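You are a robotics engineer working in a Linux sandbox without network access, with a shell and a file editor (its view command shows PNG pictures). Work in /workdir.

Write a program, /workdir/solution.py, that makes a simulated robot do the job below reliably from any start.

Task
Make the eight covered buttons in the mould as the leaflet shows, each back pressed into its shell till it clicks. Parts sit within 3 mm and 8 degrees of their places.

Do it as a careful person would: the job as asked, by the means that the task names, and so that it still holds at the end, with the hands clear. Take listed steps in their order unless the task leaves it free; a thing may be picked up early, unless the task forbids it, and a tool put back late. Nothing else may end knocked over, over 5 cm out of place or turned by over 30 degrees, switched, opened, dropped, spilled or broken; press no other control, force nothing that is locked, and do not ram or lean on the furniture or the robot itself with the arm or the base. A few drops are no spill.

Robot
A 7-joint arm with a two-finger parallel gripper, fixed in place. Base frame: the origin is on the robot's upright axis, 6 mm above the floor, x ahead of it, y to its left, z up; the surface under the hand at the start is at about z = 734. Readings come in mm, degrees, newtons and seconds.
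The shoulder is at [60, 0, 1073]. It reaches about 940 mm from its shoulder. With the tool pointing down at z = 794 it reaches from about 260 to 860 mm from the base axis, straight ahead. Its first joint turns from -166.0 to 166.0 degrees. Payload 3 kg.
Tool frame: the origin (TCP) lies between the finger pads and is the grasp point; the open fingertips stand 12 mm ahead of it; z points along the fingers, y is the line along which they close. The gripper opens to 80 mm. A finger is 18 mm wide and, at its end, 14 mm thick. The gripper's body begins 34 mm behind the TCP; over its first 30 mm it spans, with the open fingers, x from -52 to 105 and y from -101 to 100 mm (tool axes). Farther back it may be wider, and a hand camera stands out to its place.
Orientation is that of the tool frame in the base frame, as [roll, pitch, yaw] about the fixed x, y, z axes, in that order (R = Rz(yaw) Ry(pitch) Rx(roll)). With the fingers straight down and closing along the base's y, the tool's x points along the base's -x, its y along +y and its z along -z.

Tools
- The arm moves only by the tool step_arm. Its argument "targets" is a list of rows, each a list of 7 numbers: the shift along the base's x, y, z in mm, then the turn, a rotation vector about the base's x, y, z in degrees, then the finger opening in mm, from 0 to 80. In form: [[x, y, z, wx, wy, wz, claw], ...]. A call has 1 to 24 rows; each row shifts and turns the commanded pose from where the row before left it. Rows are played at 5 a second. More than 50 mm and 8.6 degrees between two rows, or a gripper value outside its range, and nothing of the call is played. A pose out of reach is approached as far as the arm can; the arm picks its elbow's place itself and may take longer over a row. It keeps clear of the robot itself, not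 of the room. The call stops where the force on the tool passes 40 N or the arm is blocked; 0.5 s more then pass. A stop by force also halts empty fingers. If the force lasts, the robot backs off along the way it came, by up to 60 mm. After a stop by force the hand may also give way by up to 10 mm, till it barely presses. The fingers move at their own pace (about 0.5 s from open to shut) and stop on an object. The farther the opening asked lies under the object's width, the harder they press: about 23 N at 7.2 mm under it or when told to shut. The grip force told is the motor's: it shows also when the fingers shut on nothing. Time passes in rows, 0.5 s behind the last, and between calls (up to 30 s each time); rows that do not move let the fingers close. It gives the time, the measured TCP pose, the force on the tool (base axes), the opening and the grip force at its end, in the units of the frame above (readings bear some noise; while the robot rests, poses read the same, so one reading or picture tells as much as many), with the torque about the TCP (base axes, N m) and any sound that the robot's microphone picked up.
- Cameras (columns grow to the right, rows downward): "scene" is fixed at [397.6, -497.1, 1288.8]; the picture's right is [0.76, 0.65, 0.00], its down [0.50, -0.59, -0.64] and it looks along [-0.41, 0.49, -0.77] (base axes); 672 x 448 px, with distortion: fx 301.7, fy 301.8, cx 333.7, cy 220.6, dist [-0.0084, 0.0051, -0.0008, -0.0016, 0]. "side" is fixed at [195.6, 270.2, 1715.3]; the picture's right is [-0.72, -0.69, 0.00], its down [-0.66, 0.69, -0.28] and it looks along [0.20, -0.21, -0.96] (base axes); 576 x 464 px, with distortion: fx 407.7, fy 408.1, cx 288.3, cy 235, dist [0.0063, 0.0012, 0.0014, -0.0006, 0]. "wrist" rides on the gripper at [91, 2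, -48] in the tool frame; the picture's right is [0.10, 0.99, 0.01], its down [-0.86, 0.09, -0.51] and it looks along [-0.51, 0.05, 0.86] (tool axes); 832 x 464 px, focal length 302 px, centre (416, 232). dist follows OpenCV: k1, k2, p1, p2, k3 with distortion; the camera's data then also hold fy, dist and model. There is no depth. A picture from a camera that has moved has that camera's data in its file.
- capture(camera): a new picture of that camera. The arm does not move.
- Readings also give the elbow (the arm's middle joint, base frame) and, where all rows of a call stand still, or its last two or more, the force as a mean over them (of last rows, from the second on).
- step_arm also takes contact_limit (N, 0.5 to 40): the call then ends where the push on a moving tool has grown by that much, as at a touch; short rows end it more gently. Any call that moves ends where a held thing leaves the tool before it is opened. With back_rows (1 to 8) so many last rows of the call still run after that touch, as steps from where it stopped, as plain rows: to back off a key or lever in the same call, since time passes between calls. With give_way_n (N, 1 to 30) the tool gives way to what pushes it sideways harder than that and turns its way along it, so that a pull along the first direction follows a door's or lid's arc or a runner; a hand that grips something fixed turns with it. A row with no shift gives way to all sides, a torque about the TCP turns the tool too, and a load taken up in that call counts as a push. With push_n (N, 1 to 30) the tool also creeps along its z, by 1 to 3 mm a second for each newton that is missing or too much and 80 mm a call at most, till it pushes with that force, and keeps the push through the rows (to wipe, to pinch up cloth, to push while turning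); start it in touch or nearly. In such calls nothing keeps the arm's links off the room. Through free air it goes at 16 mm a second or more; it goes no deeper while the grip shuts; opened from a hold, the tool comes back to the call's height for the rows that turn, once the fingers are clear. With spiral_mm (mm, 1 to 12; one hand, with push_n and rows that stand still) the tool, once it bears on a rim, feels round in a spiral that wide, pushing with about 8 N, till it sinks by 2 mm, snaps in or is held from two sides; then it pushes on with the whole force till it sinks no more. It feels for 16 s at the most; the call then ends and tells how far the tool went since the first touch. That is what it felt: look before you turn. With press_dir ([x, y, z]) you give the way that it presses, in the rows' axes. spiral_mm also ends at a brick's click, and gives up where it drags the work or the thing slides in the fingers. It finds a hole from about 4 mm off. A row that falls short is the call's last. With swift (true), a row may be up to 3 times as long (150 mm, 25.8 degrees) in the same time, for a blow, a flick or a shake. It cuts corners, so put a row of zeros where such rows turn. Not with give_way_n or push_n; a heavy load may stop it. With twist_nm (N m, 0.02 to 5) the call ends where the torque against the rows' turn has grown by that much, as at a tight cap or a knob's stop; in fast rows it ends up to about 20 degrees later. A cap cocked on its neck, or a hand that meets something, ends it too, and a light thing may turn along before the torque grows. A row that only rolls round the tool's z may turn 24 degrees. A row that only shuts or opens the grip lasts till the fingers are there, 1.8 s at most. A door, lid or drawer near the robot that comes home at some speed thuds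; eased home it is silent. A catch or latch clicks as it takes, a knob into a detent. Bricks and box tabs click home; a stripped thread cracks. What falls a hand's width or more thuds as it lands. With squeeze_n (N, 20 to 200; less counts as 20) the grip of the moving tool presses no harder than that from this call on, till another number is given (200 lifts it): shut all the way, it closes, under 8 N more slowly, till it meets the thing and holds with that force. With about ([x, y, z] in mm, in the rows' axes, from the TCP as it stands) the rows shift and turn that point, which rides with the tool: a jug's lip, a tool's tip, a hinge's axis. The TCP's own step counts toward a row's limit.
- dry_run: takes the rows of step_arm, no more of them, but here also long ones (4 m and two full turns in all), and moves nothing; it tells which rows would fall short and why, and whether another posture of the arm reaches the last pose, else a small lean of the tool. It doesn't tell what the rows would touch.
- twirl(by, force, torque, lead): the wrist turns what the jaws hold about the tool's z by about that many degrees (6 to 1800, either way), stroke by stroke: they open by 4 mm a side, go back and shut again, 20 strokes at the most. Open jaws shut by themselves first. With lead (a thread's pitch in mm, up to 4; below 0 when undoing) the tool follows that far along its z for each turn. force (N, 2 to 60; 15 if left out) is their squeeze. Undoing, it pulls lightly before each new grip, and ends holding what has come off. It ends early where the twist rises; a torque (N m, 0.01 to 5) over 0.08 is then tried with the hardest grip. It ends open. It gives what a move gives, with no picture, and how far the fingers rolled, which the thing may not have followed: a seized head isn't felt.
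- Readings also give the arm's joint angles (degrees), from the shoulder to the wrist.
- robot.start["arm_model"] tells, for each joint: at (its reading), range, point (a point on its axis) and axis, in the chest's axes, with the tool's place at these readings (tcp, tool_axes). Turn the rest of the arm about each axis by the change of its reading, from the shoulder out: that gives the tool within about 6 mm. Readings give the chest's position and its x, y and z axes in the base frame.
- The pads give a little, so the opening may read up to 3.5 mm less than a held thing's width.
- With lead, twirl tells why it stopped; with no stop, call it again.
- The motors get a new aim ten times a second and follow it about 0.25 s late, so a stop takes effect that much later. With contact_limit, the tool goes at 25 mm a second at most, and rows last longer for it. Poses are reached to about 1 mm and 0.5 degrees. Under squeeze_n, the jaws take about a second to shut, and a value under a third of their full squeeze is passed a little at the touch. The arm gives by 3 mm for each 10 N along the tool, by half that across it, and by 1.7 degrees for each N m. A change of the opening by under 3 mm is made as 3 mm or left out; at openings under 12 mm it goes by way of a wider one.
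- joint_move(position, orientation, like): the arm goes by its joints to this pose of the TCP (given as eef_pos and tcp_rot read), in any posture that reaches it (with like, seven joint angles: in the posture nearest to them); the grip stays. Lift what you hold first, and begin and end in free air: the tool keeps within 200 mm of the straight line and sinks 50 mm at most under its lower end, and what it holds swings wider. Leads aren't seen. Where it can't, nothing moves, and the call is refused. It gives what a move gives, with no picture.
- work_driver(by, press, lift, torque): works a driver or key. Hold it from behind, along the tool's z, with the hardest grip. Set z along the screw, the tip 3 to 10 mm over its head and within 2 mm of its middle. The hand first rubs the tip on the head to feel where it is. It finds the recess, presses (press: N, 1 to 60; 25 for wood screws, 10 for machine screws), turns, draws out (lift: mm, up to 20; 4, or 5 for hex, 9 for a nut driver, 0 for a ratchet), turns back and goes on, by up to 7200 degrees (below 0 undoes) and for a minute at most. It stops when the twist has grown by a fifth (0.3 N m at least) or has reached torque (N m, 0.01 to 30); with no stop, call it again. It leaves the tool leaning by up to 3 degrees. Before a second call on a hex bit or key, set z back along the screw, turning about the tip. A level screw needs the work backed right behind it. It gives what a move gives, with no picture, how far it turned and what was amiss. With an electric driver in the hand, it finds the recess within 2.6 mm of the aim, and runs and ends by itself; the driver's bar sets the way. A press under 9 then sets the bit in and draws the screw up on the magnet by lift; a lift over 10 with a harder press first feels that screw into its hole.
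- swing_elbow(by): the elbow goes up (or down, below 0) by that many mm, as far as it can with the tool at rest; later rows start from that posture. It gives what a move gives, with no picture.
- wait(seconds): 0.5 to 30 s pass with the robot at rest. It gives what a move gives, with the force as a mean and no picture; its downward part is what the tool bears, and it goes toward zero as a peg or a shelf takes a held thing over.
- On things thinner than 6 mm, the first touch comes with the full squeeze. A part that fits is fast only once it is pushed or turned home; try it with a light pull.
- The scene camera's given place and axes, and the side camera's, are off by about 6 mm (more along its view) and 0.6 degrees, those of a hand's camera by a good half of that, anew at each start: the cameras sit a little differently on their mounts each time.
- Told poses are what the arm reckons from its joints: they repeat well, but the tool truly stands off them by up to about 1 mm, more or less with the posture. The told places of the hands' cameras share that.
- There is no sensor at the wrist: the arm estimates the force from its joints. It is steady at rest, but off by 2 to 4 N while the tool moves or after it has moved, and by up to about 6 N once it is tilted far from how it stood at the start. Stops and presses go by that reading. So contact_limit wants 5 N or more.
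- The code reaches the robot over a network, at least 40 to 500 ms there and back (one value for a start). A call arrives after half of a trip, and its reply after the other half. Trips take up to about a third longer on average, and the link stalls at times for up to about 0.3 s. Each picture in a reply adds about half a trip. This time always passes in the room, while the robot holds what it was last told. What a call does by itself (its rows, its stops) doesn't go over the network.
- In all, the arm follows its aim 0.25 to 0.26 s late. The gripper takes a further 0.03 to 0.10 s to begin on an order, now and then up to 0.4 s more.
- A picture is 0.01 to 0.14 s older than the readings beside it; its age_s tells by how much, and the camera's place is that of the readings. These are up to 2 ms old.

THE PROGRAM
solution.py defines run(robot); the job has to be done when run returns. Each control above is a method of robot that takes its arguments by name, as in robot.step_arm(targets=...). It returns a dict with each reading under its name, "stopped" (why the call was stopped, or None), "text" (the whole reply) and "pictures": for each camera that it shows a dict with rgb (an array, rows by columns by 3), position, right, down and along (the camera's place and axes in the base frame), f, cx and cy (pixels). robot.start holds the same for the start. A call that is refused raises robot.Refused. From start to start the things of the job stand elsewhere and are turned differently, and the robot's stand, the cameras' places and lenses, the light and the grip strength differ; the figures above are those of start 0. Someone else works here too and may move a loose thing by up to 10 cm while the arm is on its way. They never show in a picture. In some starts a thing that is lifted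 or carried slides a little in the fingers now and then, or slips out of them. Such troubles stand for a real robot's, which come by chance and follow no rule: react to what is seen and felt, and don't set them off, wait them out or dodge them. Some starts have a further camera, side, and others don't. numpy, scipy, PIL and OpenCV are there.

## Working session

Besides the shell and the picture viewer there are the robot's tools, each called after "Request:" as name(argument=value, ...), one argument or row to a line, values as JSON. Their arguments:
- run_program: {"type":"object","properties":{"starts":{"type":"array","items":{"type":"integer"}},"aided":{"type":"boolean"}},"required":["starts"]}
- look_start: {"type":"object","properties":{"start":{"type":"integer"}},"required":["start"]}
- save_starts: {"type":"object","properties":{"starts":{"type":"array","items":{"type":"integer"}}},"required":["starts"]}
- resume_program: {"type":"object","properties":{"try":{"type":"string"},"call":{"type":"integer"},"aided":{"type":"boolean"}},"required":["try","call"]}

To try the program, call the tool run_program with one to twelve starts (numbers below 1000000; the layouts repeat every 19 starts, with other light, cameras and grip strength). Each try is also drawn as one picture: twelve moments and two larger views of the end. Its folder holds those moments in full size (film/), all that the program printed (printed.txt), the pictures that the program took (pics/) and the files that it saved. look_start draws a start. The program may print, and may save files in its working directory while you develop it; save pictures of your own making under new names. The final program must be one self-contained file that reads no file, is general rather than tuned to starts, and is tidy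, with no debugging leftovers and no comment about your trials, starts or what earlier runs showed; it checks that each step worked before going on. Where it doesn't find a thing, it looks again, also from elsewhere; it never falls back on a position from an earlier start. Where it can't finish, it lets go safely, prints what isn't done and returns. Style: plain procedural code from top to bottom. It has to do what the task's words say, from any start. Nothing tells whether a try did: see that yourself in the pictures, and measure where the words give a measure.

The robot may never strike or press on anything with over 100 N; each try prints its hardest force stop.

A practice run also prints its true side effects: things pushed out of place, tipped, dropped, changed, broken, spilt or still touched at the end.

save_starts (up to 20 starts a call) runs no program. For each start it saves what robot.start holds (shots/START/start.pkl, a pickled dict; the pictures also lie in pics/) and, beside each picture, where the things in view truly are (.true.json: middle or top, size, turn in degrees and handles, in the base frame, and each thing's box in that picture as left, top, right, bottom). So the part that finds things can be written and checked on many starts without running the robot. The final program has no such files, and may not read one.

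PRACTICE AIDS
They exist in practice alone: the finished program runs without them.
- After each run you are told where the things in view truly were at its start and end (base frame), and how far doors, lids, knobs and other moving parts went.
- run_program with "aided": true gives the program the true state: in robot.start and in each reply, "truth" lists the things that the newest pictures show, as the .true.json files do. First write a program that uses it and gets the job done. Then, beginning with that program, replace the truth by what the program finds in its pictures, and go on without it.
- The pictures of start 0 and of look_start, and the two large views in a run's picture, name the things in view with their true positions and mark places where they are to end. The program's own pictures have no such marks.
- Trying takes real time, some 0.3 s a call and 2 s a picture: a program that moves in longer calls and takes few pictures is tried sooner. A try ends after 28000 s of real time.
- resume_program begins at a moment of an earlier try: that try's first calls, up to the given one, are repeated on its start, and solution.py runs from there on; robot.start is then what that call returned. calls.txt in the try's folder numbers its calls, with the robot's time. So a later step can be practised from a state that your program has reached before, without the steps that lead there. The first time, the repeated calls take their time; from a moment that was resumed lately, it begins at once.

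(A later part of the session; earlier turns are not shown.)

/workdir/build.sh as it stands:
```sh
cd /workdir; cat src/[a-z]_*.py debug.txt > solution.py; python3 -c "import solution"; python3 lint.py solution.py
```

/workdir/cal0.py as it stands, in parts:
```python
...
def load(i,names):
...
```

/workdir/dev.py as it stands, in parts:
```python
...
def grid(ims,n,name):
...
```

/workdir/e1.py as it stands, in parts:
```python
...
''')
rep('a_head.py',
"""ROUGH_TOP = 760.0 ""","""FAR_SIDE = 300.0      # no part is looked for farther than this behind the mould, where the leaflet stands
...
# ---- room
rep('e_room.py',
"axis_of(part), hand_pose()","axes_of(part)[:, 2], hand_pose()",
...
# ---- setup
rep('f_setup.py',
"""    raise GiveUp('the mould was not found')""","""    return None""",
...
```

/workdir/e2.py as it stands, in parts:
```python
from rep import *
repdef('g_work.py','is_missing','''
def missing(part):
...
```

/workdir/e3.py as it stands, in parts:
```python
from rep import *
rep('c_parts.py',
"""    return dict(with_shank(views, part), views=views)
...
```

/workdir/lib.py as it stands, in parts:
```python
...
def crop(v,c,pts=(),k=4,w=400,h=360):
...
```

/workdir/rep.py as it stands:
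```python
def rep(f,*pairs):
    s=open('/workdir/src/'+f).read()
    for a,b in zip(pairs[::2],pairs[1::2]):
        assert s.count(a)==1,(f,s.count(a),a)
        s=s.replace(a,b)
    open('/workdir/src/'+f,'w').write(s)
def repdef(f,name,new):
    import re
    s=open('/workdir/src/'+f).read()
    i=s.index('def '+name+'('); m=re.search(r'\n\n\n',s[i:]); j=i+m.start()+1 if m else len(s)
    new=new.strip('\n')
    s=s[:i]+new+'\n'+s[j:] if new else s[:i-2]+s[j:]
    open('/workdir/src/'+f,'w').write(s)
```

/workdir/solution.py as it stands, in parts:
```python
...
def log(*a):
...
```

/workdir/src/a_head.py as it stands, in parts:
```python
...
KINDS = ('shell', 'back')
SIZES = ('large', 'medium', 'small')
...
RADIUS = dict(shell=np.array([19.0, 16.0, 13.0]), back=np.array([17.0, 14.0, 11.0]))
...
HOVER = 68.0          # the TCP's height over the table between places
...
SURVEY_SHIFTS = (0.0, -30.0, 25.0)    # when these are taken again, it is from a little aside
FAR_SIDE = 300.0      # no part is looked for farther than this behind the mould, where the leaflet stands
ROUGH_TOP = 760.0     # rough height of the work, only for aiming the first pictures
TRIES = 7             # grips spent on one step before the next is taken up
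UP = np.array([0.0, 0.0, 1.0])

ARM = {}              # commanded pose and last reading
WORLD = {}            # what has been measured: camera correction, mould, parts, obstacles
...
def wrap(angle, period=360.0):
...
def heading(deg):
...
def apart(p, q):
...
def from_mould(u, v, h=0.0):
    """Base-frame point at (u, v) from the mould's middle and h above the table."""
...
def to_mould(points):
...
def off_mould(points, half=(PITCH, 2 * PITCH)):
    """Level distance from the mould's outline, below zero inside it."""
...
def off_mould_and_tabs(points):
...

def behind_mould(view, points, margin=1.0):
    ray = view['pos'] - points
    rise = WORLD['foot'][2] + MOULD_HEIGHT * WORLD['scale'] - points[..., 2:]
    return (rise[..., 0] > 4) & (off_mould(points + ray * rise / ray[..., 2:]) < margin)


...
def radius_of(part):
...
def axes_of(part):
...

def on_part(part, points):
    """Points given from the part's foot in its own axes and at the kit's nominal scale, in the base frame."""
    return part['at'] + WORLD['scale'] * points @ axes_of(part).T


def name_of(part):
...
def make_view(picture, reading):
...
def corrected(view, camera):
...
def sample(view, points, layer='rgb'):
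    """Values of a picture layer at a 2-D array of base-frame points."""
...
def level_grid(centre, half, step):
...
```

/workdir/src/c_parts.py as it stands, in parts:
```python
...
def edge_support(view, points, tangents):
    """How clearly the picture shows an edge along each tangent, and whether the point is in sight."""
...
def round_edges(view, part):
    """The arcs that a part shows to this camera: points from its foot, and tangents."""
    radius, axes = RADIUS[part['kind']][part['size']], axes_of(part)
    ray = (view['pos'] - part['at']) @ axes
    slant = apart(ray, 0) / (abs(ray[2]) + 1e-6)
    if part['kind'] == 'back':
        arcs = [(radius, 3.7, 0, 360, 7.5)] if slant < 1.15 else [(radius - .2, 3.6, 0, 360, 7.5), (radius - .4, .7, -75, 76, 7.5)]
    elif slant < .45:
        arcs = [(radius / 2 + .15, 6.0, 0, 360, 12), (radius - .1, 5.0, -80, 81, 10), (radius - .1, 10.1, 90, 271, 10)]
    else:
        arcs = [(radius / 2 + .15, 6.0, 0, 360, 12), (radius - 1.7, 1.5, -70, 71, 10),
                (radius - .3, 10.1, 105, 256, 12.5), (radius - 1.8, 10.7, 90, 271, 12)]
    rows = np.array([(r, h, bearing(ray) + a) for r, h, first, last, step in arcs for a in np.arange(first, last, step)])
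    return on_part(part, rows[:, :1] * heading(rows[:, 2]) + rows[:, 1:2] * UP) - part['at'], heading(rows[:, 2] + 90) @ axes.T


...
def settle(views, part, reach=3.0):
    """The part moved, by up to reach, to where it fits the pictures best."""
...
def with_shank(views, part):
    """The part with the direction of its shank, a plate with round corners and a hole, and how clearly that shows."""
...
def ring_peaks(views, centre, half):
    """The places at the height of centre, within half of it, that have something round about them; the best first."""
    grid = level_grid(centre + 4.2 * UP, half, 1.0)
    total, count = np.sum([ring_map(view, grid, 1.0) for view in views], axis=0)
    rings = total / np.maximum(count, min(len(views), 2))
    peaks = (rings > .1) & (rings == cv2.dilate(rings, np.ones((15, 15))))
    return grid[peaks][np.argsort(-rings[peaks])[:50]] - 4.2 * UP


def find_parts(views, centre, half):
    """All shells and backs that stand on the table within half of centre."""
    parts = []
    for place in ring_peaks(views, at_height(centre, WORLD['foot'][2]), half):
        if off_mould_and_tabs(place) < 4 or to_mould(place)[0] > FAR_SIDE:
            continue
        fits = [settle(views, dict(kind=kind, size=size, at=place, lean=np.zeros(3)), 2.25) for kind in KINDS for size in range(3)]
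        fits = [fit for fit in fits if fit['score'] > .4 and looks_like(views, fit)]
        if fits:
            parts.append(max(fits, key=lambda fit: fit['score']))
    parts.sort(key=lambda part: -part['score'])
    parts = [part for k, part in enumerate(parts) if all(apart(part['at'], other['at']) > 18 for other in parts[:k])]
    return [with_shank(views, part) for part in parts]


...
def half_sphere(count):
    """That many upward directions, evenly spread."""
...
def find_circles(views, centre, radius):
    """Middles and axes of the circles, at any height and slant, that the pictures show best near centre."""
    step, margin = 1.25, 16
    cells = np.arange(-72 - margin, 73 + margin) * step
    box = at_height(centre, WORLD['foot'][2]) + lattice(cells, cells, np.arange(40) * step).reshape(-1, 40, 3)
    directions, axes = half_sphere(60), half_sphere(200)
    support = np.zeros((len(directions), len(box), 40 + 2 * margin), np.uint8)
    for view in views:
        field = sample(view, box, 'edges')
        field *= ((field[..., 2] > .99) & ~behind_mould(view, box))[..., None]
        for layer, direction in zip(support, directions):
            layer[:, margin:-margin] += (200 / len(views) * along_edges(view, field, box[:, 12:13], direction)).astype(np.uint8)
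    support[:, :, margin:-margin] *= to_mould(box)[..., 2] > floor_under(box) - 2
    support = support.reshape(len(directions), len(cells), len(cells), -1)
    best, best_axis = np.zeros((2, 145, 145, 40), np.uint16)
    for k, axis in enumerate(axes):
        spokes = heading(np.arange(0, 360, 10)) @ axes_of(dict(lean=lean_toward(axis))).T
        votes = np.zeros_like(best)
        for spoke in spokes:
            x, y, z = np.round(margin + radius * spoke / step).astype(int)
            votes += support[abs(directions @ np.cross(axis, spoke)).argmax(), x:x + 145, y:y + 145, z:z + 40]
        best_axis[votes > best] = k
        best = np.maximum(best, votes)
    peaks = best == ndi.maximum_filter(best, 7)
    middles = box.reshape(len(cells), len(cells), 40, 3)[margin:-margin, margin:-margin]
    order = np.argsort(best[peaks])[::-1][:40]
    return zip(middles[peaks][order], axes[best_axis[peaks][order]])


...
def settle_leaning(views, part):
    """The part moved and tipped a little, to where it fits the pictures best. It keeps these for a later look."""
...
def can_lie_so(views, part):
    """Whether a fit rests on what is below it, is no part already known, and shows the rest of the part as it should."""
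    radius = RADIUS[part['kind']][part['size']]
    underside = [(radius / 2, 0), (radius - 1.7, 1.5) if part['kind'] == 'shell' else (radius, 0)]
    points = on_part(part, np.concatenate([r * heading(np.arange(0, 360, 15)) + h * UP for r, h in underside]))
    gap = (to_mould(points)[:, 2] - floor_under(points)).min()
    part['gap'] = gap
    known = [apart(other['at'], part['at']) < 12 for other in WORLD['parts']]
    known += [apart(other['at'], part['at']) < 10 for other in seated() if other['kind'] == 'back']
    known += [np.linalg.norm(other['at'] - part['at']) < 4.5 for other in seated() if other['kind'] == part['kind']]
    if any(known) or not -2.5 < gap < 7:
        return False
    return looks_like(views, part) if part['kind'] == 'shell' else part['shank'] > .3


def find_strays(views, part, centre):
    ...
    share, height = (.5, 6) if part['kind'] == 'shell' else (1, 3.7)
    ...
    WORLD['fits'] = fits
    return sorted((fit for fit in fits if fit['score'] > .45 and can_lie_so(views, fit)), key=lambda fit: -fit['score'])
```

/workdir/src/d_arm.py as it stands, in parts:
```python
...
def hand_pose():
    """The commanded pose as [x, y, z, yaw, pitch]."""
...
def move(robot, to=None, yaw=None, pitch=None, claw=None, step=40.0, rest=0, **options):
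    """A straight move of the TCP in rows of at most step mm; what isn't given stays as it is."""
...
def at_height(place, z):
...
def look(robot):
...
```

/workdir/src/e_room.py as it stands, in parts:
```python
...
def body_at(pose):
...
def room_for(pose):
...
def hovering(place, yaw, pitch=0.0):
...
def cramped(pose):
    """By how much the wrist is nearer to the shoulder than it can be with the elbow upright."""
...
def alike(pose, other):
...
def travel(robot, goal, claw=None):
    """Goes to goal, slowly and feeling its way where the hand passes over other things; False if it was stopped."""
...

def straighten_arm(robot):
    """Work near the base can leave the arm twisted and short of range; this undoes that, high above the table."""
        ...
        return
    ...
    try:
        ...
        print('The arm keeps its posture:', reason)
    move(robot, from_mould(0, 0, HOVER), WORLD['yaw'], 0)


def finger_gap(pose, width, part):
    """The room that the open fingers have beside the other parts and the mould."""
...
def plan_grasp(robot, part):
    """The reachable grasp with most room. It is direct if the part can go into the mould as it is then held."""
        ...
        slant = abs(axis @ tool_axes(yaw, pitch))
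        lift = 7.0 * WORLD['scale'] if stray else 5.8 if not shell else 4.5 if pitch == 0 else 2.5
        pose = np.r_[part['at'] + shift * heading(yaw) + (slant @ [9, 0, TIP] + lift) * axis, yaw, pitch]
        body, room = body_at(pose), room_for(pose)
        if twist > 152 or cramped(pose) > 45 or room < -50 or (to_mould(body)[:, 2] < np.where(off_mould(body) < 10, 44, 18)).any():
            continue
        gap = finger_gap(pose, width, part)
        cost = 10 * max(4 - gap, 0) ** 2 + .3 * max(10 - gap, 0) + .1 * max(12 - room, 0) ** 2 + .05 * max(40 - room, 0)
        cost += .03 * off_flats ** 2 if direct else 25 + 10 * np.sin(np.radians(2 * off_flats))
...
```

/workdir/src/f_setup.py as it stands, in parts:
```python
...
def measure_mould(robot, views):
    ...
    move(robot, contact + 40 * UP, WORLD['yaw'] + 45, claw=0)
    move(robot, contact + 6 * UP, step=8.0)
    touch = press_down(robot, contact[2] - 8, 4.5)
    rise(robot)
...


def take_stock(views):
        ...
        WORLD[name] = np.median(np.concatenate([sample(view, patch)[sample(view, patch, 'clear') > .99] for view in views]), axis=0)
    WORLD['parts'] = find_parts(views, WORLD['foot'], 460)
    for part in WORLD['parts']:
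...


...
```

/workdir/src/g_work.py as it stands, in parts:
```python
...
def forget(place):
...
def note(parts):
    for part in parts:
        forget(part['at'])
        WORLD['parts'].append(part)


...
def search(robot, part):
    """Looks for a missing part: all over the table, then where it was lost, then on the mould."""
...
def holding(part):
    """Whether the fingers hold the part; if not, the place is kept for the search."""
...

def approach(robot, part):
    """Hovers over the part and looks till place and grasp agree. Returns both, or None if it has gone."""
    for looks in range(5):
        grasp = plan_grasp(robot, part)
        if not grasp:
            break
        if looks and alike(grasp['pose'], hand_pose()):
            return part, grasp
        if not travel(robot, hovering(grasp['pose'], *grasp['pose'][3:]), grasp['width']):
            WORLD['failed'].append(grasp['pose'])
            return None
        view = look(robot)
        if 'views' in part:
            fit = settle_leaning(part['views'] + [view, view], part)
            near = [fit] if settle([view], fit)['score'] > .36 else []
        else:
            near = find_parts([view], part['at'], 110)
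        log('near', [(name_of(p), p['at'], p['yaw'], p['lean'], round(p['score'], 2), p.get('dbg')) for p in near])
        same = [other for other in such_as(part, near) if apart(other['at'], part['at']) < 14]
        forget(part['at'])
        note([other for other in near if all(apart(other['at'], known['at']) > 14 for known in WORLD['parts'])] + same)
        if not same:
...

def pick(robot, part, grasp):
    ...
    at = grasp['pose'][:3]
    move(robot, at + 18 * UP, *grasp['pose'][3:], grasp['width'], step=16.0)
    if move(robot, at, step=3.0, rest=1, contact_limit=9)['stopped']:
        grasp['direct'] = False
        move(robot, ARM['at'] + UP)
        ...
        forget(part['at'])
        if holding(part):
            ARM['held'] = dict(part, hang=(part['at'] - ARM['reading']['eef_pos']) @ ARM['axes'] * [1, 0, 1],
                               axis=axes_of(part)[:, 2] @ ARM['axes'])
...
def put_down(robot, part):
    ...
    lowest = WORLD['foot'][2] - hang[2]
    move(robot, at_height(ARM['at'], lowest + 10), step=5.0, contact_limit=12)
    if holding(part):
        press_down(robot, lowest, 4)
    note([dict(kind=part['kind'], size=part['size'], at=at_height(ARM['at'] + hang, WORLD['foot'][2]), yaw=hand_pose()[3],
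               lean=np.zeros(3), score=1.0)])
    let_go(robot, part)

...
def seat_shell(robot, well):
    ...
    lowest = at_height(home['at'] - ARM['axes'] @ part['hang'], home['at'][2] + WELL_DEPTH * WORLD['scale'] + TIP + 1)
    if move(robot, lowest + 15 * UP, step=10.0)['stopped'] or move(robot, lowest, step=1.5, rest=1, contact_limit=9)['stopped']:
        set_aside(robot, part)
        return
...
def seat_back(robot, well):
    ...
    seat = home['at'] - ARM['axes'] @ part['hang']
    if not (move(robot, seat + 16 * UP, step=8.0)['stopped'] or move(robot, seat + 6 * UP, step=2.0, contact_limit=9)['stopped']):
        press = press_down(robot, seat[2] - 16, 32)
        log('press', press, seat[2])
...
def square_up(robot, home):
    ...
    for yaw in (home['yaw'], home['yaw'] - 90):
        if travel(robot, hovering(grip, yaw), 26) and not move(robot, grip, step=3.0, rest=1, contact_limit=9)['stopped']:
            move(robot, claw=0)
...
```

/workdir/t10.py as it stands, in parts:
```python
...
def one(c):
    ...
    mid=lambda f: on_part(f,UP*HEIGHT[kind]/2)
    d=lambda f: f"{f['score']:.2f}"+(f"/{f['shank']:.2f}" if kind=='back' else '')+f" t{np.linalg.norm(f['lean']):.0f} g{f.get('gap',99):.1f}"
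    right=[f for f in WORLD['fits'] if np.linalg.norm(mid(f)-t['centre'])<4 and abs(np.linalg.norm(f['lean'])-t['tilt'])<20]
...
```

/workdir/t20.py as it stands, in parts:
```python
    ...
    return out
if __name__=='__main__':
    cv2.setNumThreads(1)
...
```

```bash
cd /workdir && cat > e4.py <<'EOF'
from rep import *
rep('a_head.py',"FAR_SIDE = 300.0      # no part is looked for farther than this behind the mould, where the leaflet stands\n",
"WORK_AREA = (300.0, 450.0)            # parts are looked for this far from the mould's middle, in u and v\n")
rep('c_parts.py',"to_mould(place)[0] > FAR_SIDE","(abs(to_mould(place)[:2]) > WORK_AREA).any()",
"fit['score'] > .4 and looks_like","fit['score'] > .44 and looks_like",
"half_sphere(60), half_sphere(200)","half_sphere(60), half_sphere(200)[128:]",
"at any height and slant, that the pictures","at any height and leaning by up to 50 degrees, that the pictures",
"if any(known) or not -2.5 < gap < 7:","if any(known) or not -2.5 < gap < 7 or np.linalg.norm(part['lean']) > 50:",
"fit['score'] > .45 and can_lie_so","fit['score'] > .5 and can_lie_so")
rep('e_room.py',"""        body, room = body_at(pose), room_for(pose)
        if twist > 152 or cramped(pose) > 45 or room < -50 or (to_mould(body)[:, 2] < np.where(off_mould(body) < 10, 44, 18)).any():
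            continue
        gap = finger_gap(pose, width, part)
""","""        body, room, gap = body_at(pose), room_for(pose), finger_gap(pose, width, part)
        too_low = (to_mould(body)[:, 2] < np.where(off_mould(body) < 10, 44, 18)).any()
        if too_low or twist > 152 or cramped(pose) > 45 or room < -50 or gap < -6:
            continue
""",
"""        lift = 7.0 * WORLD['scale'] if stray else 5.8 if not shell else 4.5 if pitch == 0 else 2.5
""","""        lift = 7.0 * WORLD['scale'] if stray else (2.5 if pitch else 4.5) if shell else (4.8 if pitch else 5.8)
""",
"""    move(robot, from_mould(0, 0, HOVER), WORLD['yaw'], 0)
""","""    move(robot, from_mould(0, 0, HOVER), WORLD['yaw'], 0, step=25.0)
""",
'''def straighten_arm(''','''def lower(robot, to, step=5.0, **pose):
    """A slow move that ends at a touch; False if it did."""
    return not move(robot, to, step=step, rest=1, contact_limit=9, **pose)['stopped']


def straighten_arm(''')
repdef('g_work.py','note','''
def note(part):
    forget(part['at'])
    WORLD['parts'].append(part)
''')
repdef('g_work.py','approach','''
def approach(robot, part):
    """Hovers over the part and looks till place and grasp agree. Returns both, or None if it isn't there."""
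    forget(part['at'])
    for looks in range(5):
        grasp = plan_grasp(robot, part)
        if not grasp:
            return None
        if looks and alike(grasp['pose'], hand_pose()):
            return part, grasp
        if not travel(robot, hovering(grasp['pose'], *grasp['pose'][3:]), grasp['width']):
            break
        view = look(robot)
        part = settle_leaning(part['views'] + [view, view], part) if 'views' in part else with_shank([view], settle([view], part, 7.5))
        log('near', [(name_of(p), p['at'], p['yaw'], p['lean'], round(settle([view], part)['score'], 2), p.get('shank')) for p in [part]])
        if settle([view], part)['score'] < (.42 if 'views' in part else .49):
            log('GONE')
            break
    WORLD['failed'].append(grasp['pose'])
    return None
''')
rep('g_work.py',"""    move(robot, at + 18 * UP, *grasp['pose'][3:], grasp['width'], step=16.0)
    if move(robot, at, step=3.0, rest=1, contact_limit=9)['stopped']:
""","""    move(robot, at_height(at, max(ARM['at'][2], at[2] + 18)), *grasp['pose'][3:], grasp['width'])
    if not (lower(robot, at + 18 * UP) and lower(robot, at, 3.0)):
""",
"""        forget(part['at'])
        if holding(part):
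""","""        if holding(part):
""",
"""    move(robot, at_height(ARM['at'], lowest + 10), step=5.0, contact_limit=12)
""","""    lower(robot, at_height(ARM['at'], lowest + 8))
""",
"""    note([dict(kind=part['kind'], size=part['size'], at=at_height(ARM['at'] + hang, WORLD['foot'][2]), yaw=hand_pose()[3],
               lean=np.zeros(3), score=1.0)])
""","""    note(dict(kind=part['kind'], size=part['size'], at=at_height(ARM['at'] + hang, WORLD['foot'][2]), lean=np.zeros(3),
              yaw=hand_pose()[3] + (90 if ARM['reading']['opening'] > 7 else 0), score=1.0))
""",
"""    if move(robot, lowest + 15 * UP, step=10.0)['stopped'] or move(robot, lowest, step=1.5, rest=1, contact_limit=9)['stopped']:
""","""    if not (lower(robot, lowest + 15 * UP) and lower(robot, lowest, 1.5)):
""",
"""    if not (move(robot, seat + 16 * UP, step=8.0)['stopped'] or move(robot, seat + 6 * UP, step=2.0, contact_limit=9)['stopped']):
""","""    if lower(robot, seat + 16 * UP) and lower(robot, seat + 6 * UP, 2.0):
""",
"not move(robot, grip, step=3.0, rest=1, contact_limit=9)['stopped']","lower(robot, grip, 3.0)")
rep('e_room.py',"def lower(robot, to, step=5.0, **pose):","def lower(robot, to, step=5.0):",", contact_limit=9, **pose)",", contact_limit=9)")
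rep('f_setup.py',"    move(robot, contact + 6 * UP, step=8.0)\n","    lower(robot, contact + 6 * UP)\n")
EOF
python3 e4.py && sh build.sh; python3 - <<'EOF'
import glob,re,numpy as np
G=[];R=[]
for d in sorted(glob.glob('/workdir/runs/01[3479]_start*')):
    for l in open(d+'/log.txt'):
        if ' plan {' in l: G.append((float(re.search(r"'gap': ([-\d.]+)",l)[1]),d[-3:])); R.append((float(re.search(r"'room': ([-\d.]+)",l)[1]),d[-3:]))
print(sorted(G)[:50]); print(sorted(R)[:30])
EOF
awk '$1>=245 && $1<=262' runs/019_start138/log.txt | cut -c1-130; grep -h "stock shell" runs/01[3479]*/log.txt | grep -E " 0\.[45][0-9]? \[" | head -5
```

```text
unused globals set()
[(-19.9, '141'), (-19.9, '141'), (-19.3, '141'), (-19.3, '141'), (-19.3, '141'), (-19.3, '141'), (-17.9, '141'), (-17.9, '141'), (-17.4, '141'), (-17.4, '141'), (-17.0, '141'), (-17.0, '141'), (-16.1, '141'), (-16.1, '141'), (-14.7, '141'), (-14.7, '141'), (-14.1, '141'), (-14.1, '141'), (-9.8, '141'), (-4.9, '110'), (1.1, '130'), (3.4, '130'), (3.4, '130'), (3.4, '130'), (3.5, '130'), (3.5, '130'), (3.5, '130'), (3.5, '130'), (3.6, '124'), (3.6, '130'), (3.6, '130'), (3.6, '130'), (3.9, '117'), (3.9, '119'), (4.0, '124'), (4.0, '136'), (4.2, '121'), (4.2, '121'), (4.5, '117'), (4.6, '136'), (4.7, '119'), (4.8, '123'), (4.8, '123'), (4.8, '135'), (4.8, '138'), (5.1, '138'), (5.2, '135'), (5.3, '135'), (5.5, '135'), (6.2, '125')]
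[(-44.7, '140'), (-44.5, '140'), (-44.2, '140'), (-43.3, '121'), (-42.1, '121'), (-32.8, '135'), (-26.2, '132'), (-25.6, '132'), (-24.4, '133'), (-24.3, '133'), (-21.8, '137'), (-21.2, '137'), (-20.8, '141'), (-20.3, '122'), (-20.2, '122'), (-20.1, '141'), (-20.0, '122'), (-19.4, '122'), (-19.0, '132'), (-18.8, '132'), (-16.8, '110'), (-16.8, '131'), (-15.1, '139'), (-14.6, '139'), (-14.0, '120'), (-13.9, '120'), (-13.9, '120'), (-13.4, '110'), (-13.4, '120'), (-13.2, '134')]
246    move [ 432.9  322.9  780.3 -238.8    0.1] 0.0 e [ 0.8 -0.1  0.2] [-0.4, 0.3, 0.9] 2.7  
247    move [ 432.9  322.9  780.3 -238.8    0.1] 0.0 e [ 0.8 -0.1  0.4] [-0.4, 0.3, 0.9] 2.7  
248    move [ 432.9  322.9  778.3 -238.8    0.1] 0.0 e [ 1. -0. -0.] [-0.3, 0.9, -0.2] 2.7  
250    move [ 432.9  322.9  776.3 -238.8    0.1] 0.0 e [ 0.7 -0.1  0.6] [0.0, 1.0, 1.0] 2.7  
251    move [ 432.9  322.9  774.3 -238.8    0.1] 0.0 e [ 0.7 -0.   2.6] [-1.4, 0.3, 5.7] 2.7  
253    move [ 432.9  322.9  772.3 -238.8    0.1] 0.0 e [1.1 0.6 4.6] [-0.5, -0.2, 9.8] 2.7  
254    move [ 432.9  322.9  770.3 -238.8    0.1] 0.0 e [1.1 1.  6.5] [-1.2, -0.3, 14.1] 2.7  
256    move [ 432.9  322.9  768.3 -238.8    0.1] 0.0 e [0.9 1.2 8.3] [-2.6, -1.8, 18.8] 2.7  
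257    move [ 432.9  322.9  766.3 -238.8    0.1] 0.0 e [ 0.9  1.4 10.3] [-4.0, -2.9, 24.1] 2.7  
258    move [ 432.9  322.9  764.3 -238.8    0.1] 0.0 e [ 0.8  1.9 12. ] [-7.5, -1.9, 28.7] 2.7  
260    move [ 432.9  322.9  762.3 -238.8    0.1] 0.0 e [ 0.7  1.8 13.5] [-9.1, -3.6, 33.3] 2.7  
260 pushed 32.4
260 press {'z': 775.8, 'firm': True, 'clicked': False} 774.2986473799263
262    move [ 432.9  322.9  775.8 -238.8    0.1] 0.0 e [-0.1  0.1  0.2] [-0.1, 0.2, 1.3] 2.7  
146 stock shell 0 [483.81 331.   744.24] [-63. -78.   0.] 0.0 0.41 [4.29 0.39 0.16 0.9 ]
226 stock shell 0 [482.36 329.   744.24] [-65. -78.   0.] 0.0 0.41 [4.3  0.42 0.16 0.89]
255 stock shell 0 [482.51 329.   744.24] [-65. -78.   0.] 0.0 0.4 [4.17 0.44 0.15 0.88]
283 stock shell 0 [482.21 329.   744.24] [-65. -78.   0.] 0.0 0.42 [3.91 0.43 0.16 0.89]
312 stock shell 0 [482.21 329.   744.24] [-65. -78.   0.] 0.0 0.4 [3.92 0.45 0.17 0.88]
```

```bash
cd /workdir && cat > t21.py <<'EOF'
from lib import *
import glob,re
cases=[]
for d in sorted(glob.glob('runs/*_start*')):
    n=len(glob.glob(d+'/v*.pkl'))
    if n<40 or int(d[5:8]) not in (15,17,19): continue
    L=open(d+'/log.txt').read().split('\n'); k=0; seen=[]
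    ld=lambda k: pickle.load(open(f'{d}/v{k}.pkl','rb'))
    for l in L:
        if ' picture ' in l: k=int(l.split()[-1])
        elif 'SEARCH' in l and k+10<=n:
            R=[ld(j) for j in range(k+1,k+11)]
            if not all(abs(r['reading']['eef_pos'][2]-r['world']['foot'][2]-160)<4 for r in R[6:]): continue
            for t in R[6]['truth']:
                if t['tilt']>100 and apart(t['centre'],R[6]['reading']['eef_pos'])<220 and not any(apart(t['centre'],np.array(s['centre']))<5 and abs(wrap(t['yaw']-s['yaw']))<15 for s in seen):
                    seen.append(t); cases.append((d,k,t)); WORLD.update(R[0]['world']); print(d,k,t['name'],to_mould(np.array(t['centre'])).round(),t['tilt'],t['yaw'],WORLD['scale'].round(2))
pickle.dump(cases,open('ud.pkl','wb'))
EOF
python3 t21.py; cat >> lib.py <<'EOF'
def DV(d,k):
    r=pickle.load(open(f'{d}/v{k}.pkl','rb')); WORLD.clear(); WORLD.update(r['world'])
    v=make_view(dict(r['pic'],rgb=cv2.imdecode(r['pic']['rgb'],1)),r['reading']); v['truth']=r['truth']; v['reading']=r['reading']; return v
EOF
python3 - <<'EOF'
from lib import *
ims=[]
for d,k,t in pickle.load(open('ud.pkl','rb'))[:24]:
    for j in (7,9): ims.append(crop(DV(d,k+j),np.array(t['centre']),w=160,h=160,k=2.3))
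grid(ims,8,'t.png')
EOF
```

```text
runs/015_start126 316 small button back [ 84. -77.   6.] 131 67.0 1.08
runs/015_start127 244 medium button back [   2. -141.    6.] 139 -15.0 0.93
runs/015_start127 335 medium button back [-62.  83.   6.] 139 -124.0 0.93
runs/015_start128 112 large button back [ 74. -11.   6.] 146 -56.0 0.97
runs/015_start129 371 medium button back [ 34. 140.   7.] 139 -73.0 1.04
runs/017_start131 73 medium button back [106.  40.   6.] 139 -92.0 0.94
runs/017_start132 96 medium button back [-102.  -16.    6.] 139 -114.0 1.03
runs/019_start141 75 small button back [ -96. -155.    6.] 131 -126.0 0.94
```

View /workdir/pics/t.png

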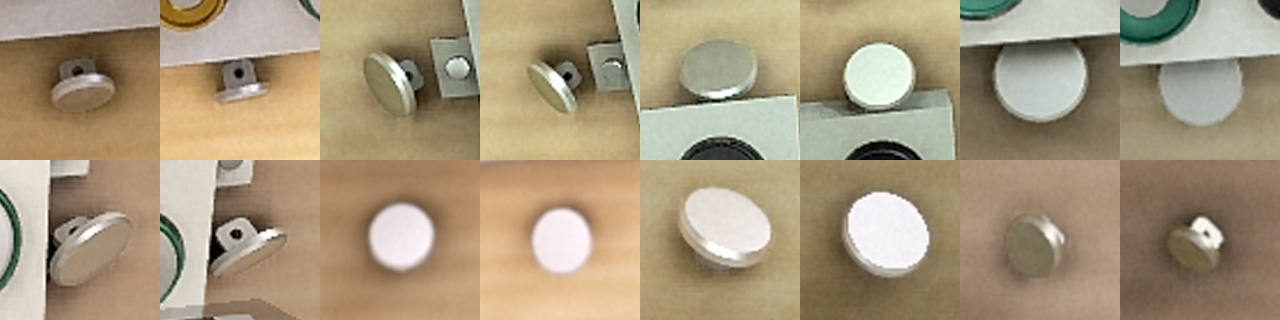

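```bash
cd /workdir && python3 - <<'EOF'
from rep import *
rep('c_parts.py',"""    if part['kind'] == 'back':
        arcs = [(radius, 3.7""","""    if is_overturned(part):
        face, far_face = (2.8, .2) if ray[2] > 0 else (.2, 2.8)
        arcs = [(radius - .2, far_face, -75, 76, 7.5), (radius - .2, face, 105, 256, 7.5), (radius, 1.5, 90, 271, 180)]
    elif part['kind'] == 'back':
        arcs = [(radius, 3.7""")
rep('a_head.py','''def on_part(''','''def is_overturned(part):
    return np.linalg.norm(part['lean']) > 90


def on_part(''')
s=open('src/c_parts.py').read()
s+='''

def settle_overturned(views, part, place, ways):
    """The best fit near place of a back that lies on its rim and its shank, with the shank pointing one of these ways."""
    radius = RADIUS['back'][part['size']]
    slope = np.arctan2(11, radius - 1.3)
    foot = at_height(place, WORLD['foot'][2] + WORLD['scale'] * (radius * np.sin(slope) + 2.5 * np.cos(slope)))
    fits = [settle(views, dict(part, at=foot, yaw=way, lean=(180 - np.degrees(slope)) * heading(way + 90)), 7.5) for way in ways]
    return dict(max(fits, key=lambda fit: fit['score']), views=views)
'''
open('src/c_parts.py','w').write(s)
EOF
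cat > t22.py <<'EOF'
from lib import *
import time
from multiprocessing import Pool
def one(c):
    d,k,t=c; out=''; ims=[]
    for js in (range(1,7),range(7,11)):
        views=[DV(d,k+j) for j in js]; DV(d,k+7); c=np.array(t['centre']); part=dict(kind='back',size=SIZES.index(t['name'].split()[0])); t0=time.time()
        pk=ring_peaks(views,WORLD['foot']+6*UP,460) if js[0]==1 else ring_peaks(views,at_height(c+[20,-30,0],WORLD['foot'][2]+6),130)
        pk=[p for p in pk if off_mould(p)>0 and (abs(to_mould(p)[:2])<WORK_AREA).all() and all(apart(p,o['at'])>20 or apart(o['at'],c)<12 for o in WORLD['parts'])]
        fits=sorted([settle_overturned(views,part,p,range(0,360,20)) for p in pk[:12]],key=lambda f:-f['score'])
        out+=f"{d[-3:]} {len(pk)} {time.time()-t0:.0f}s pk{[ (i,apart(p,c).round()) for i,p in enumerate(pk) if apart(p,c)<15]} "+'; '.join(f"{f['score']:.2f} "+(f"e{(on_part(f,7.25*UP)-c).round(1)} {wrap(f['yaw']+90-t['yaw'],180)}" if apart(f['at'],c)<20 else str(to_mould(f['at'])[:2].round())) for f in fits[:4])+'\n'
    f=min(fits,key=lambda f:(apart(f['at'],c)>20,-f['score']))
    return out,[crop(v,c,[(f['at']+round_edges(v,f)[0][::2],(255,0,0))],w=160,h=160,k=2.3) for v in views[::2]]
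if __name__=='__main__':
    np.set_printoptions(legacy='1.25'); cv2.setNumThreads(1); ims=[]
    with Pool(2) as p:
        for o,i in p.imap(one,pickle.load(open('ud.pkl','rb'))): print(o,end='',flush=True); ims+=i
    grid(ims,8,'t.png')
EOF
OMP_NUM_THREADS=1 python3 t22.py
```

```text
126 22 9s pk[] 0.58 [ 215. -254.]; 0.52 [277.  59.]; 0.49 [234.  29.]; 0.47 [245.  62.]
126 34 4s pk[(3, 3.0)] 0.49 e[-0.9 -0.1 -0.9] 3.0; 0.39 [195. -10.]; 0.36 [194.   5.]; 0.36 [ 215. -129.]
127 24 9s pk[] 0.52 [ 220. -262.]; 0.42 [ 256. -265.]; 0.39 [-31. 452.]; 0.39 [ 39. 412.]
127 21 4s pk[(0, 1.0)] 0.53 [138. -84.]; 0.52 [ 137. -103.]; 0.51 [ 134. -120.]; 0.47 e[-0.4  0.2 -0.9] 5.0
127 23 8s pk[(4, 4.0)] 0.55 e[-0.3 -0.1 -0.9] -6.0; 0.52 [ 220. -261.]; 0.43 [ 256. -264.]; 0.39 [-31. 451.]
127 10 3s pk[(0, 2.0)] 0.57 e[-0.1 -0.6 -0.9] -6.0; 0.44 [143.  39.]; 0.41 [ 72. -19.]; 0.40 [  1. 119.]
128 18 9s pk[] 0.53 [ 252. -264.]; 0.44 [ 216. -258.]; 0.41 [ 298. -268.]; 0.40 [236. 124.]
128 19 4s pk[(0, 0.0)] 0.71 e[-0.5  0.5 -0.3] 6.0; 0.46 [226. -59.]; 0.45 [197.  21.]; 0.45 [208. -31.]
129 36 8s pk[] 0.39 [196. -83.]; 0.39 [196. -83.]; 0.39 [201.   9.]; 0.33 [223.  73.]
129 30 4s pk[(4, 5.0)] 0.48 e[-0.3 -0.6 -1.2] 3.0; 0.39 [  3. 134.]; 0.36 [176. 130.]; 0.35 [  8. 134.]
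131 27 8s pk[(4, 5.0)] 0.73 e[ 0.3  0.8 -0.7] 2.0; 0.62 [ 274. -285.]; 0.54 [ 248. -308.]; 0.47 [226.  63.]
131 40 4s pk[(0, 3.0)] 0.81 e[ 0.3  0.8 -0.7] 2.0; 0.56 [ 240. -108.]; 0.43 [218.  89.]; 0.42 [217.  75.]
132 25 8s pk[(6, 3.0)] 0.68 e[ 0.9 -0.3 -0.5] 4.0; 0.45 [ 266. -277.]; 0.44 [ 73. 425.]; 0.38 [ 48. 428.]
132 12 4s pk[(0, 4.0)] 0.67 e[ 0.8 -0.2 -0.5] 4.0; 0.40 [   1. -132.]; 0.40 [   1. -132.]; 0.32 [  14. -133.]
141 21 8s pk[] 0.69 [238. -31.]; 0.51 [234. -89.]; 0.46 [251.  41.]; 0.44 [238. -56.]
141 8 3s pk[(0, 4.0)] 0.43 e[ 3.  -1.1 -0.9] -24.0; 0.39 [   6. -121.]; 0.38 [ -44. -111.]; 0.36 [  40. -110.]
```

View /workdir/pics/t.png

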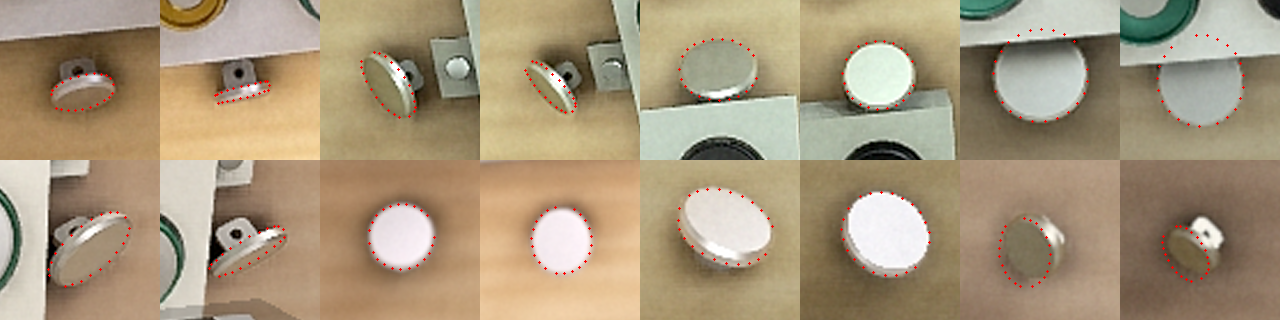

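```bash
cd /workdir && cat > e5.py <<'EOF'
from rep import *
repdef('c_parts.py','looks_like','''
def colours_round(views, middle, spokes):
    """The colours that the pictures show at the ends of these spokes, where they are in sight."""
    points = (middle + spokes)[None]
    return np.concatenate([sample(view, points)[edge_support(view, points, spokes)[1]] for view in views]) + 1


def table_round(views, part):
    """How much of the part's surroundings has the table's colour (0 to 1)."""
    colours = colours_round(views, part['at'] + 4 * UP, (radius_of(part) + 9) * CIRCLE)
    to_table, to_white = (np.log(colours / WORLD[name]).std(1) for name in ('table', 'white'))
    return (to_table < to_white).sum() / max(len(colours), 1)


def looks_like(views, part):
    """A shell has a pale middle in a coloured or dark ring; a back is bare metal."""
    centre = on_part(part, (6 if part['kind'] == 'shell' else 3) * UP)
    colours = [colours_round(views, centre, share * radius_of(part) * CIRCLE @ axes_of(part).T) for share in (.3, .72)]
    if not all(map(len, colours)):
        return False
    middle, ring = (np.median(seen, axis=0) / WORLD['white'] for seen in colours)
    part['dbg'] = np.round([middle.min() / ring.min(), ring.min() / ring.max(), ring.min(), table_round(views, part)], 2)
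    if part['kind'] == 'shell':
        return middle.min() > 1.6 * ring.min()
    return middle.min() < 1.3 * ring.min() and ring.min() > max(.8 * ring.max(), .3)
''')
rep('a_head.py',"""UP = np.array([0.0, 0.0, 1.0])
""","""UP = np.array([0.0, 0.0, 1.0])
CIRCLE = np.array([(np.cos(a), np.sin(a), 0) for a in np.radians(range(0, 360, 15))])
""",
'''def behind_mould(''','''def on_table(place):
    return off_mould_and_tabs(place) > 4 and (abs(to_mould(place)[:2]) < WORK_AREA).all()


def behind_mould(''')
repdef('c_parts.py','find_parts','''
def find_parts(views):
    """All shells and backs that stand on the table."""
    parts = []
    for place in ring_peaks(views, WORLD['foot'] + 4.2 * UP, 480):
        guess = dict(at=at_height(place, WORLD['foot'][2]), lean=np.zeros(3))
        fits = [settle(views, dict(guess, kind=kind, size=size), 3.0) for kind in KINDS for size in range(3)]
        fits = [fit for fit in fits if fit['score'] > .44 and looks_like(views, fit)]
        if fits and (off_mould(place) < 40 or table_round(views, fits[0]) > .6):
            parts.append(max(fits, key=lambda fit: fit['score']))
    parts.sort(key=lambda part: -part['score'])
    parts = [part for k, part in enumerate(parts) if all(apart(part['at'], other['at']) > 18 for other in parts[:k])]
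    return [with_shank(views, part) for part in parts]
''')
rep('c_parts.py',"level_grid(centre + 4.2 * UP, half, 1.0)","level_grid(centre, half, 1.0)",
"    return grid[peaks][np.argsort(-rings[peaks])[:50]] - 4.2 * UP","    return [place for place in grid[peaks][np.argsort(-rings[peaks])] if on_table(place)][:50]",
"The places at the height of centre, within half of it, that have","The places over the table, level with centre and within half of it, that have",
"r * heading(np.arange(0, 360, 15)) + h * UP","r * CIRCLE + h * UP",
"2.5 * np.cos(slope)","3.3 * np.cos(slope)")
rep('f_setup.py',"find_parts(views, WORLD['foot'], 460)","find_parts(views)")
open('src/c_parts.py','a').write('''

def find_overturned(views, part, centre):
    """Backs like this one that lie upside down on the table near centre; the best fit first."""
    fits = []
    for place in ring_peaks(views, at_height(centre, WORLD['foot'][2] + 10), 130):
        if all(apart(place, other['at']) > 22 for other in WORLD['parts']):
            fit = settle_overturned(views, part, place, range(0, 360, 15))
            fits.append(settle_overturned(views, part, fit['at'], fit['yaw'] + np.arange(-9, 10, 3)))
    fits = [fit for fit in fits if fit['score'] > .41 and on_table(fit['at']) and table_round(views, fit) > .7]
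    return sorted(fits, key=lambda fit: -fit['score'])
''')
EOF
python3 e5.py; cat > t22.py <<'EOF'
from lib import *
import time
from multiprocessing import Pool
def one(c):
    d,k,t=c; out=''; ims=[]
    views=[DV(d,k+j) for j in range(1,7)]; P=find_parts(views)
    views=[DV(d,k+j) for j in range(7,11)]; WORLD['parts']=P; c=np.array(t['centre']); part=dict(kind='back',size=SIZES.index(t['name'].split()[0])); t0=time.time()
    near=[(name_of(p),round(p['score'],2),round(p['shank'],2)) for p in P if apart(p['at'],c)<20]
    fits=find_overturned(views,part,c+[20,-30,0])
    out+=f"{d[-3:]} {near} {time.time()-t0:.0f}s "+'; '.join(f"{f['score']:.2f} {table_round(views,f):.2f} "+(f"e{(on_part(f,7.25*UP)-c).round(1)} {wrap(f['yaw']+90-t['yaw'],180)}" if apart(f['at'],c)<20 else str(to_mould(f['at'])[:2].round())) for f in fits[:4])+'\n'
    return out
if __name__=='__main__':
    np.set_printoptions(legacy='1.25'); cv2.setNumThreads(1); ims=[]
    with Pool(2) as p:
        for o in p.imap(one,pickle.load(open('ud.pkl','rb'))): print(o,end='',flush=True)
EOF
OMP_NUM_THREADS=1 python3 t22.py
cat > t23.py <<'EOF'
from lib import *
import glob
from multiprocessing import Pool
def one(d):
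    L=open(d+'/log.txt').read().split('\n')
    for l in L:
        if ' picture ' in l: k=int(l.split()[-1])
        elif ' stock ' in l: break
    DV(d,k+1); W=dict(WORLD); views=[corrected(DV(d,j),W['camera']) for j in range(k-9,k-3)]; WORLD.update(W)
    T={tuple(t['centre']):t for v in views for t in v['truth'] if 'button' in t['name']}; P=find_parts(views); rows=[]; out=''
    for p in P:
        c=min(T,key=lambda c:apart(c,p['at']),default=None)
        if c and apart(c,p['at'])<4 and T[c]['name'].replace(' button','')==name_of(p): rows.append((p['kind']=='back',p['score'],p['shank'],*p['dbg'],off_mould(p['at']))); del T[c]
        else: out+=f" FALSE {name_of(p)} {to_mould(p['at']).round()} {p['score']:.2f} {p['dbg']}"
    if T or out: print(d,out,[(t['name'],c) for c,t in T.items()],flush=True)
    return rows
if __name__=='__main__':
    cv2.setNumThreads(1)
    D={d[-3:]:d for d in sorted(glob.glob('runs/*_start*')) if int(d[5:8])>=13 and len(glob.glob(d+'/v*.pkl'))>40}
    with Pool(2) as p: A=np.array(sum(p.map(one,list(D.values())),[]))
    for b in (0,1): print(len(D),np.percentile(A[A[:,0]==b][:,1:],[0,1,5,50,99,100],axis=0))
    print(np.sort(A[A[:,-1]>40][:,-2])[:10])
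EOF
OMP_NUM_THREADS=1 timeout 500 python3 t23.py
```

```text
126 [] 19s 0.50 1.00 e[-0.9  0.5 -0.3] -1.0
127 [] 11s 0.49 0.95 e[-0.5  0.3 -0.3] 0.0
127 [] 6s 0.53 1.00 [-106.   -0.]; 0.43 0.77 [ 71. -20.]
128 [] 9s 
129 [] 18s 0.53 1.00 e[-0.7  0.  -0.6] -5.0
131 [('large back', 0.45, 0.08)] 26s 
132 [] 5s 0.69 1.00 e[ 0.8 -0.5  0.1] 0.0
141 [] 2s 0.45 1.00 e[ 2.9 -1.1 -0.4] -15.0
28 [[  0.61   0.     2.53   0.17   0.07   0.87  17.18]
 [  0.63   0.     2.68   0.2    0.08   0.92  22.97]
 [  0.64   0.     2.96   0.26   0.09   0.95  32.88]
 [  0.76   0.     4.9    0.42   0.17   1.   113.82]
 [  0.83   0.     9.8    0.98   0.36   1.   224.32]
 [  0.83   0.    11.52   0.99   0.39   1.   229.59]]
28 [[  0.49   0.29   0.53   0.9    0.54   0.86  19.17]
 [  0.49   0.32   0.54   0.91   0.58   0.94  26.53]
 [  0.54   0.35   0.63   0.92   0.63   0.99  43.52]
 [  0.67   0.42   0.8    0.98   0.87   1.   119.25]
 [  0.81   0.52   1.     1.     1.22   1.   231.52]
 [  0.84   0.53   1.02   1.     1.26   1.   262.55]]
[0.86 0.87 0.88 0.92 0.92 0.92 0.94 0.94 0.94 0.95]
```

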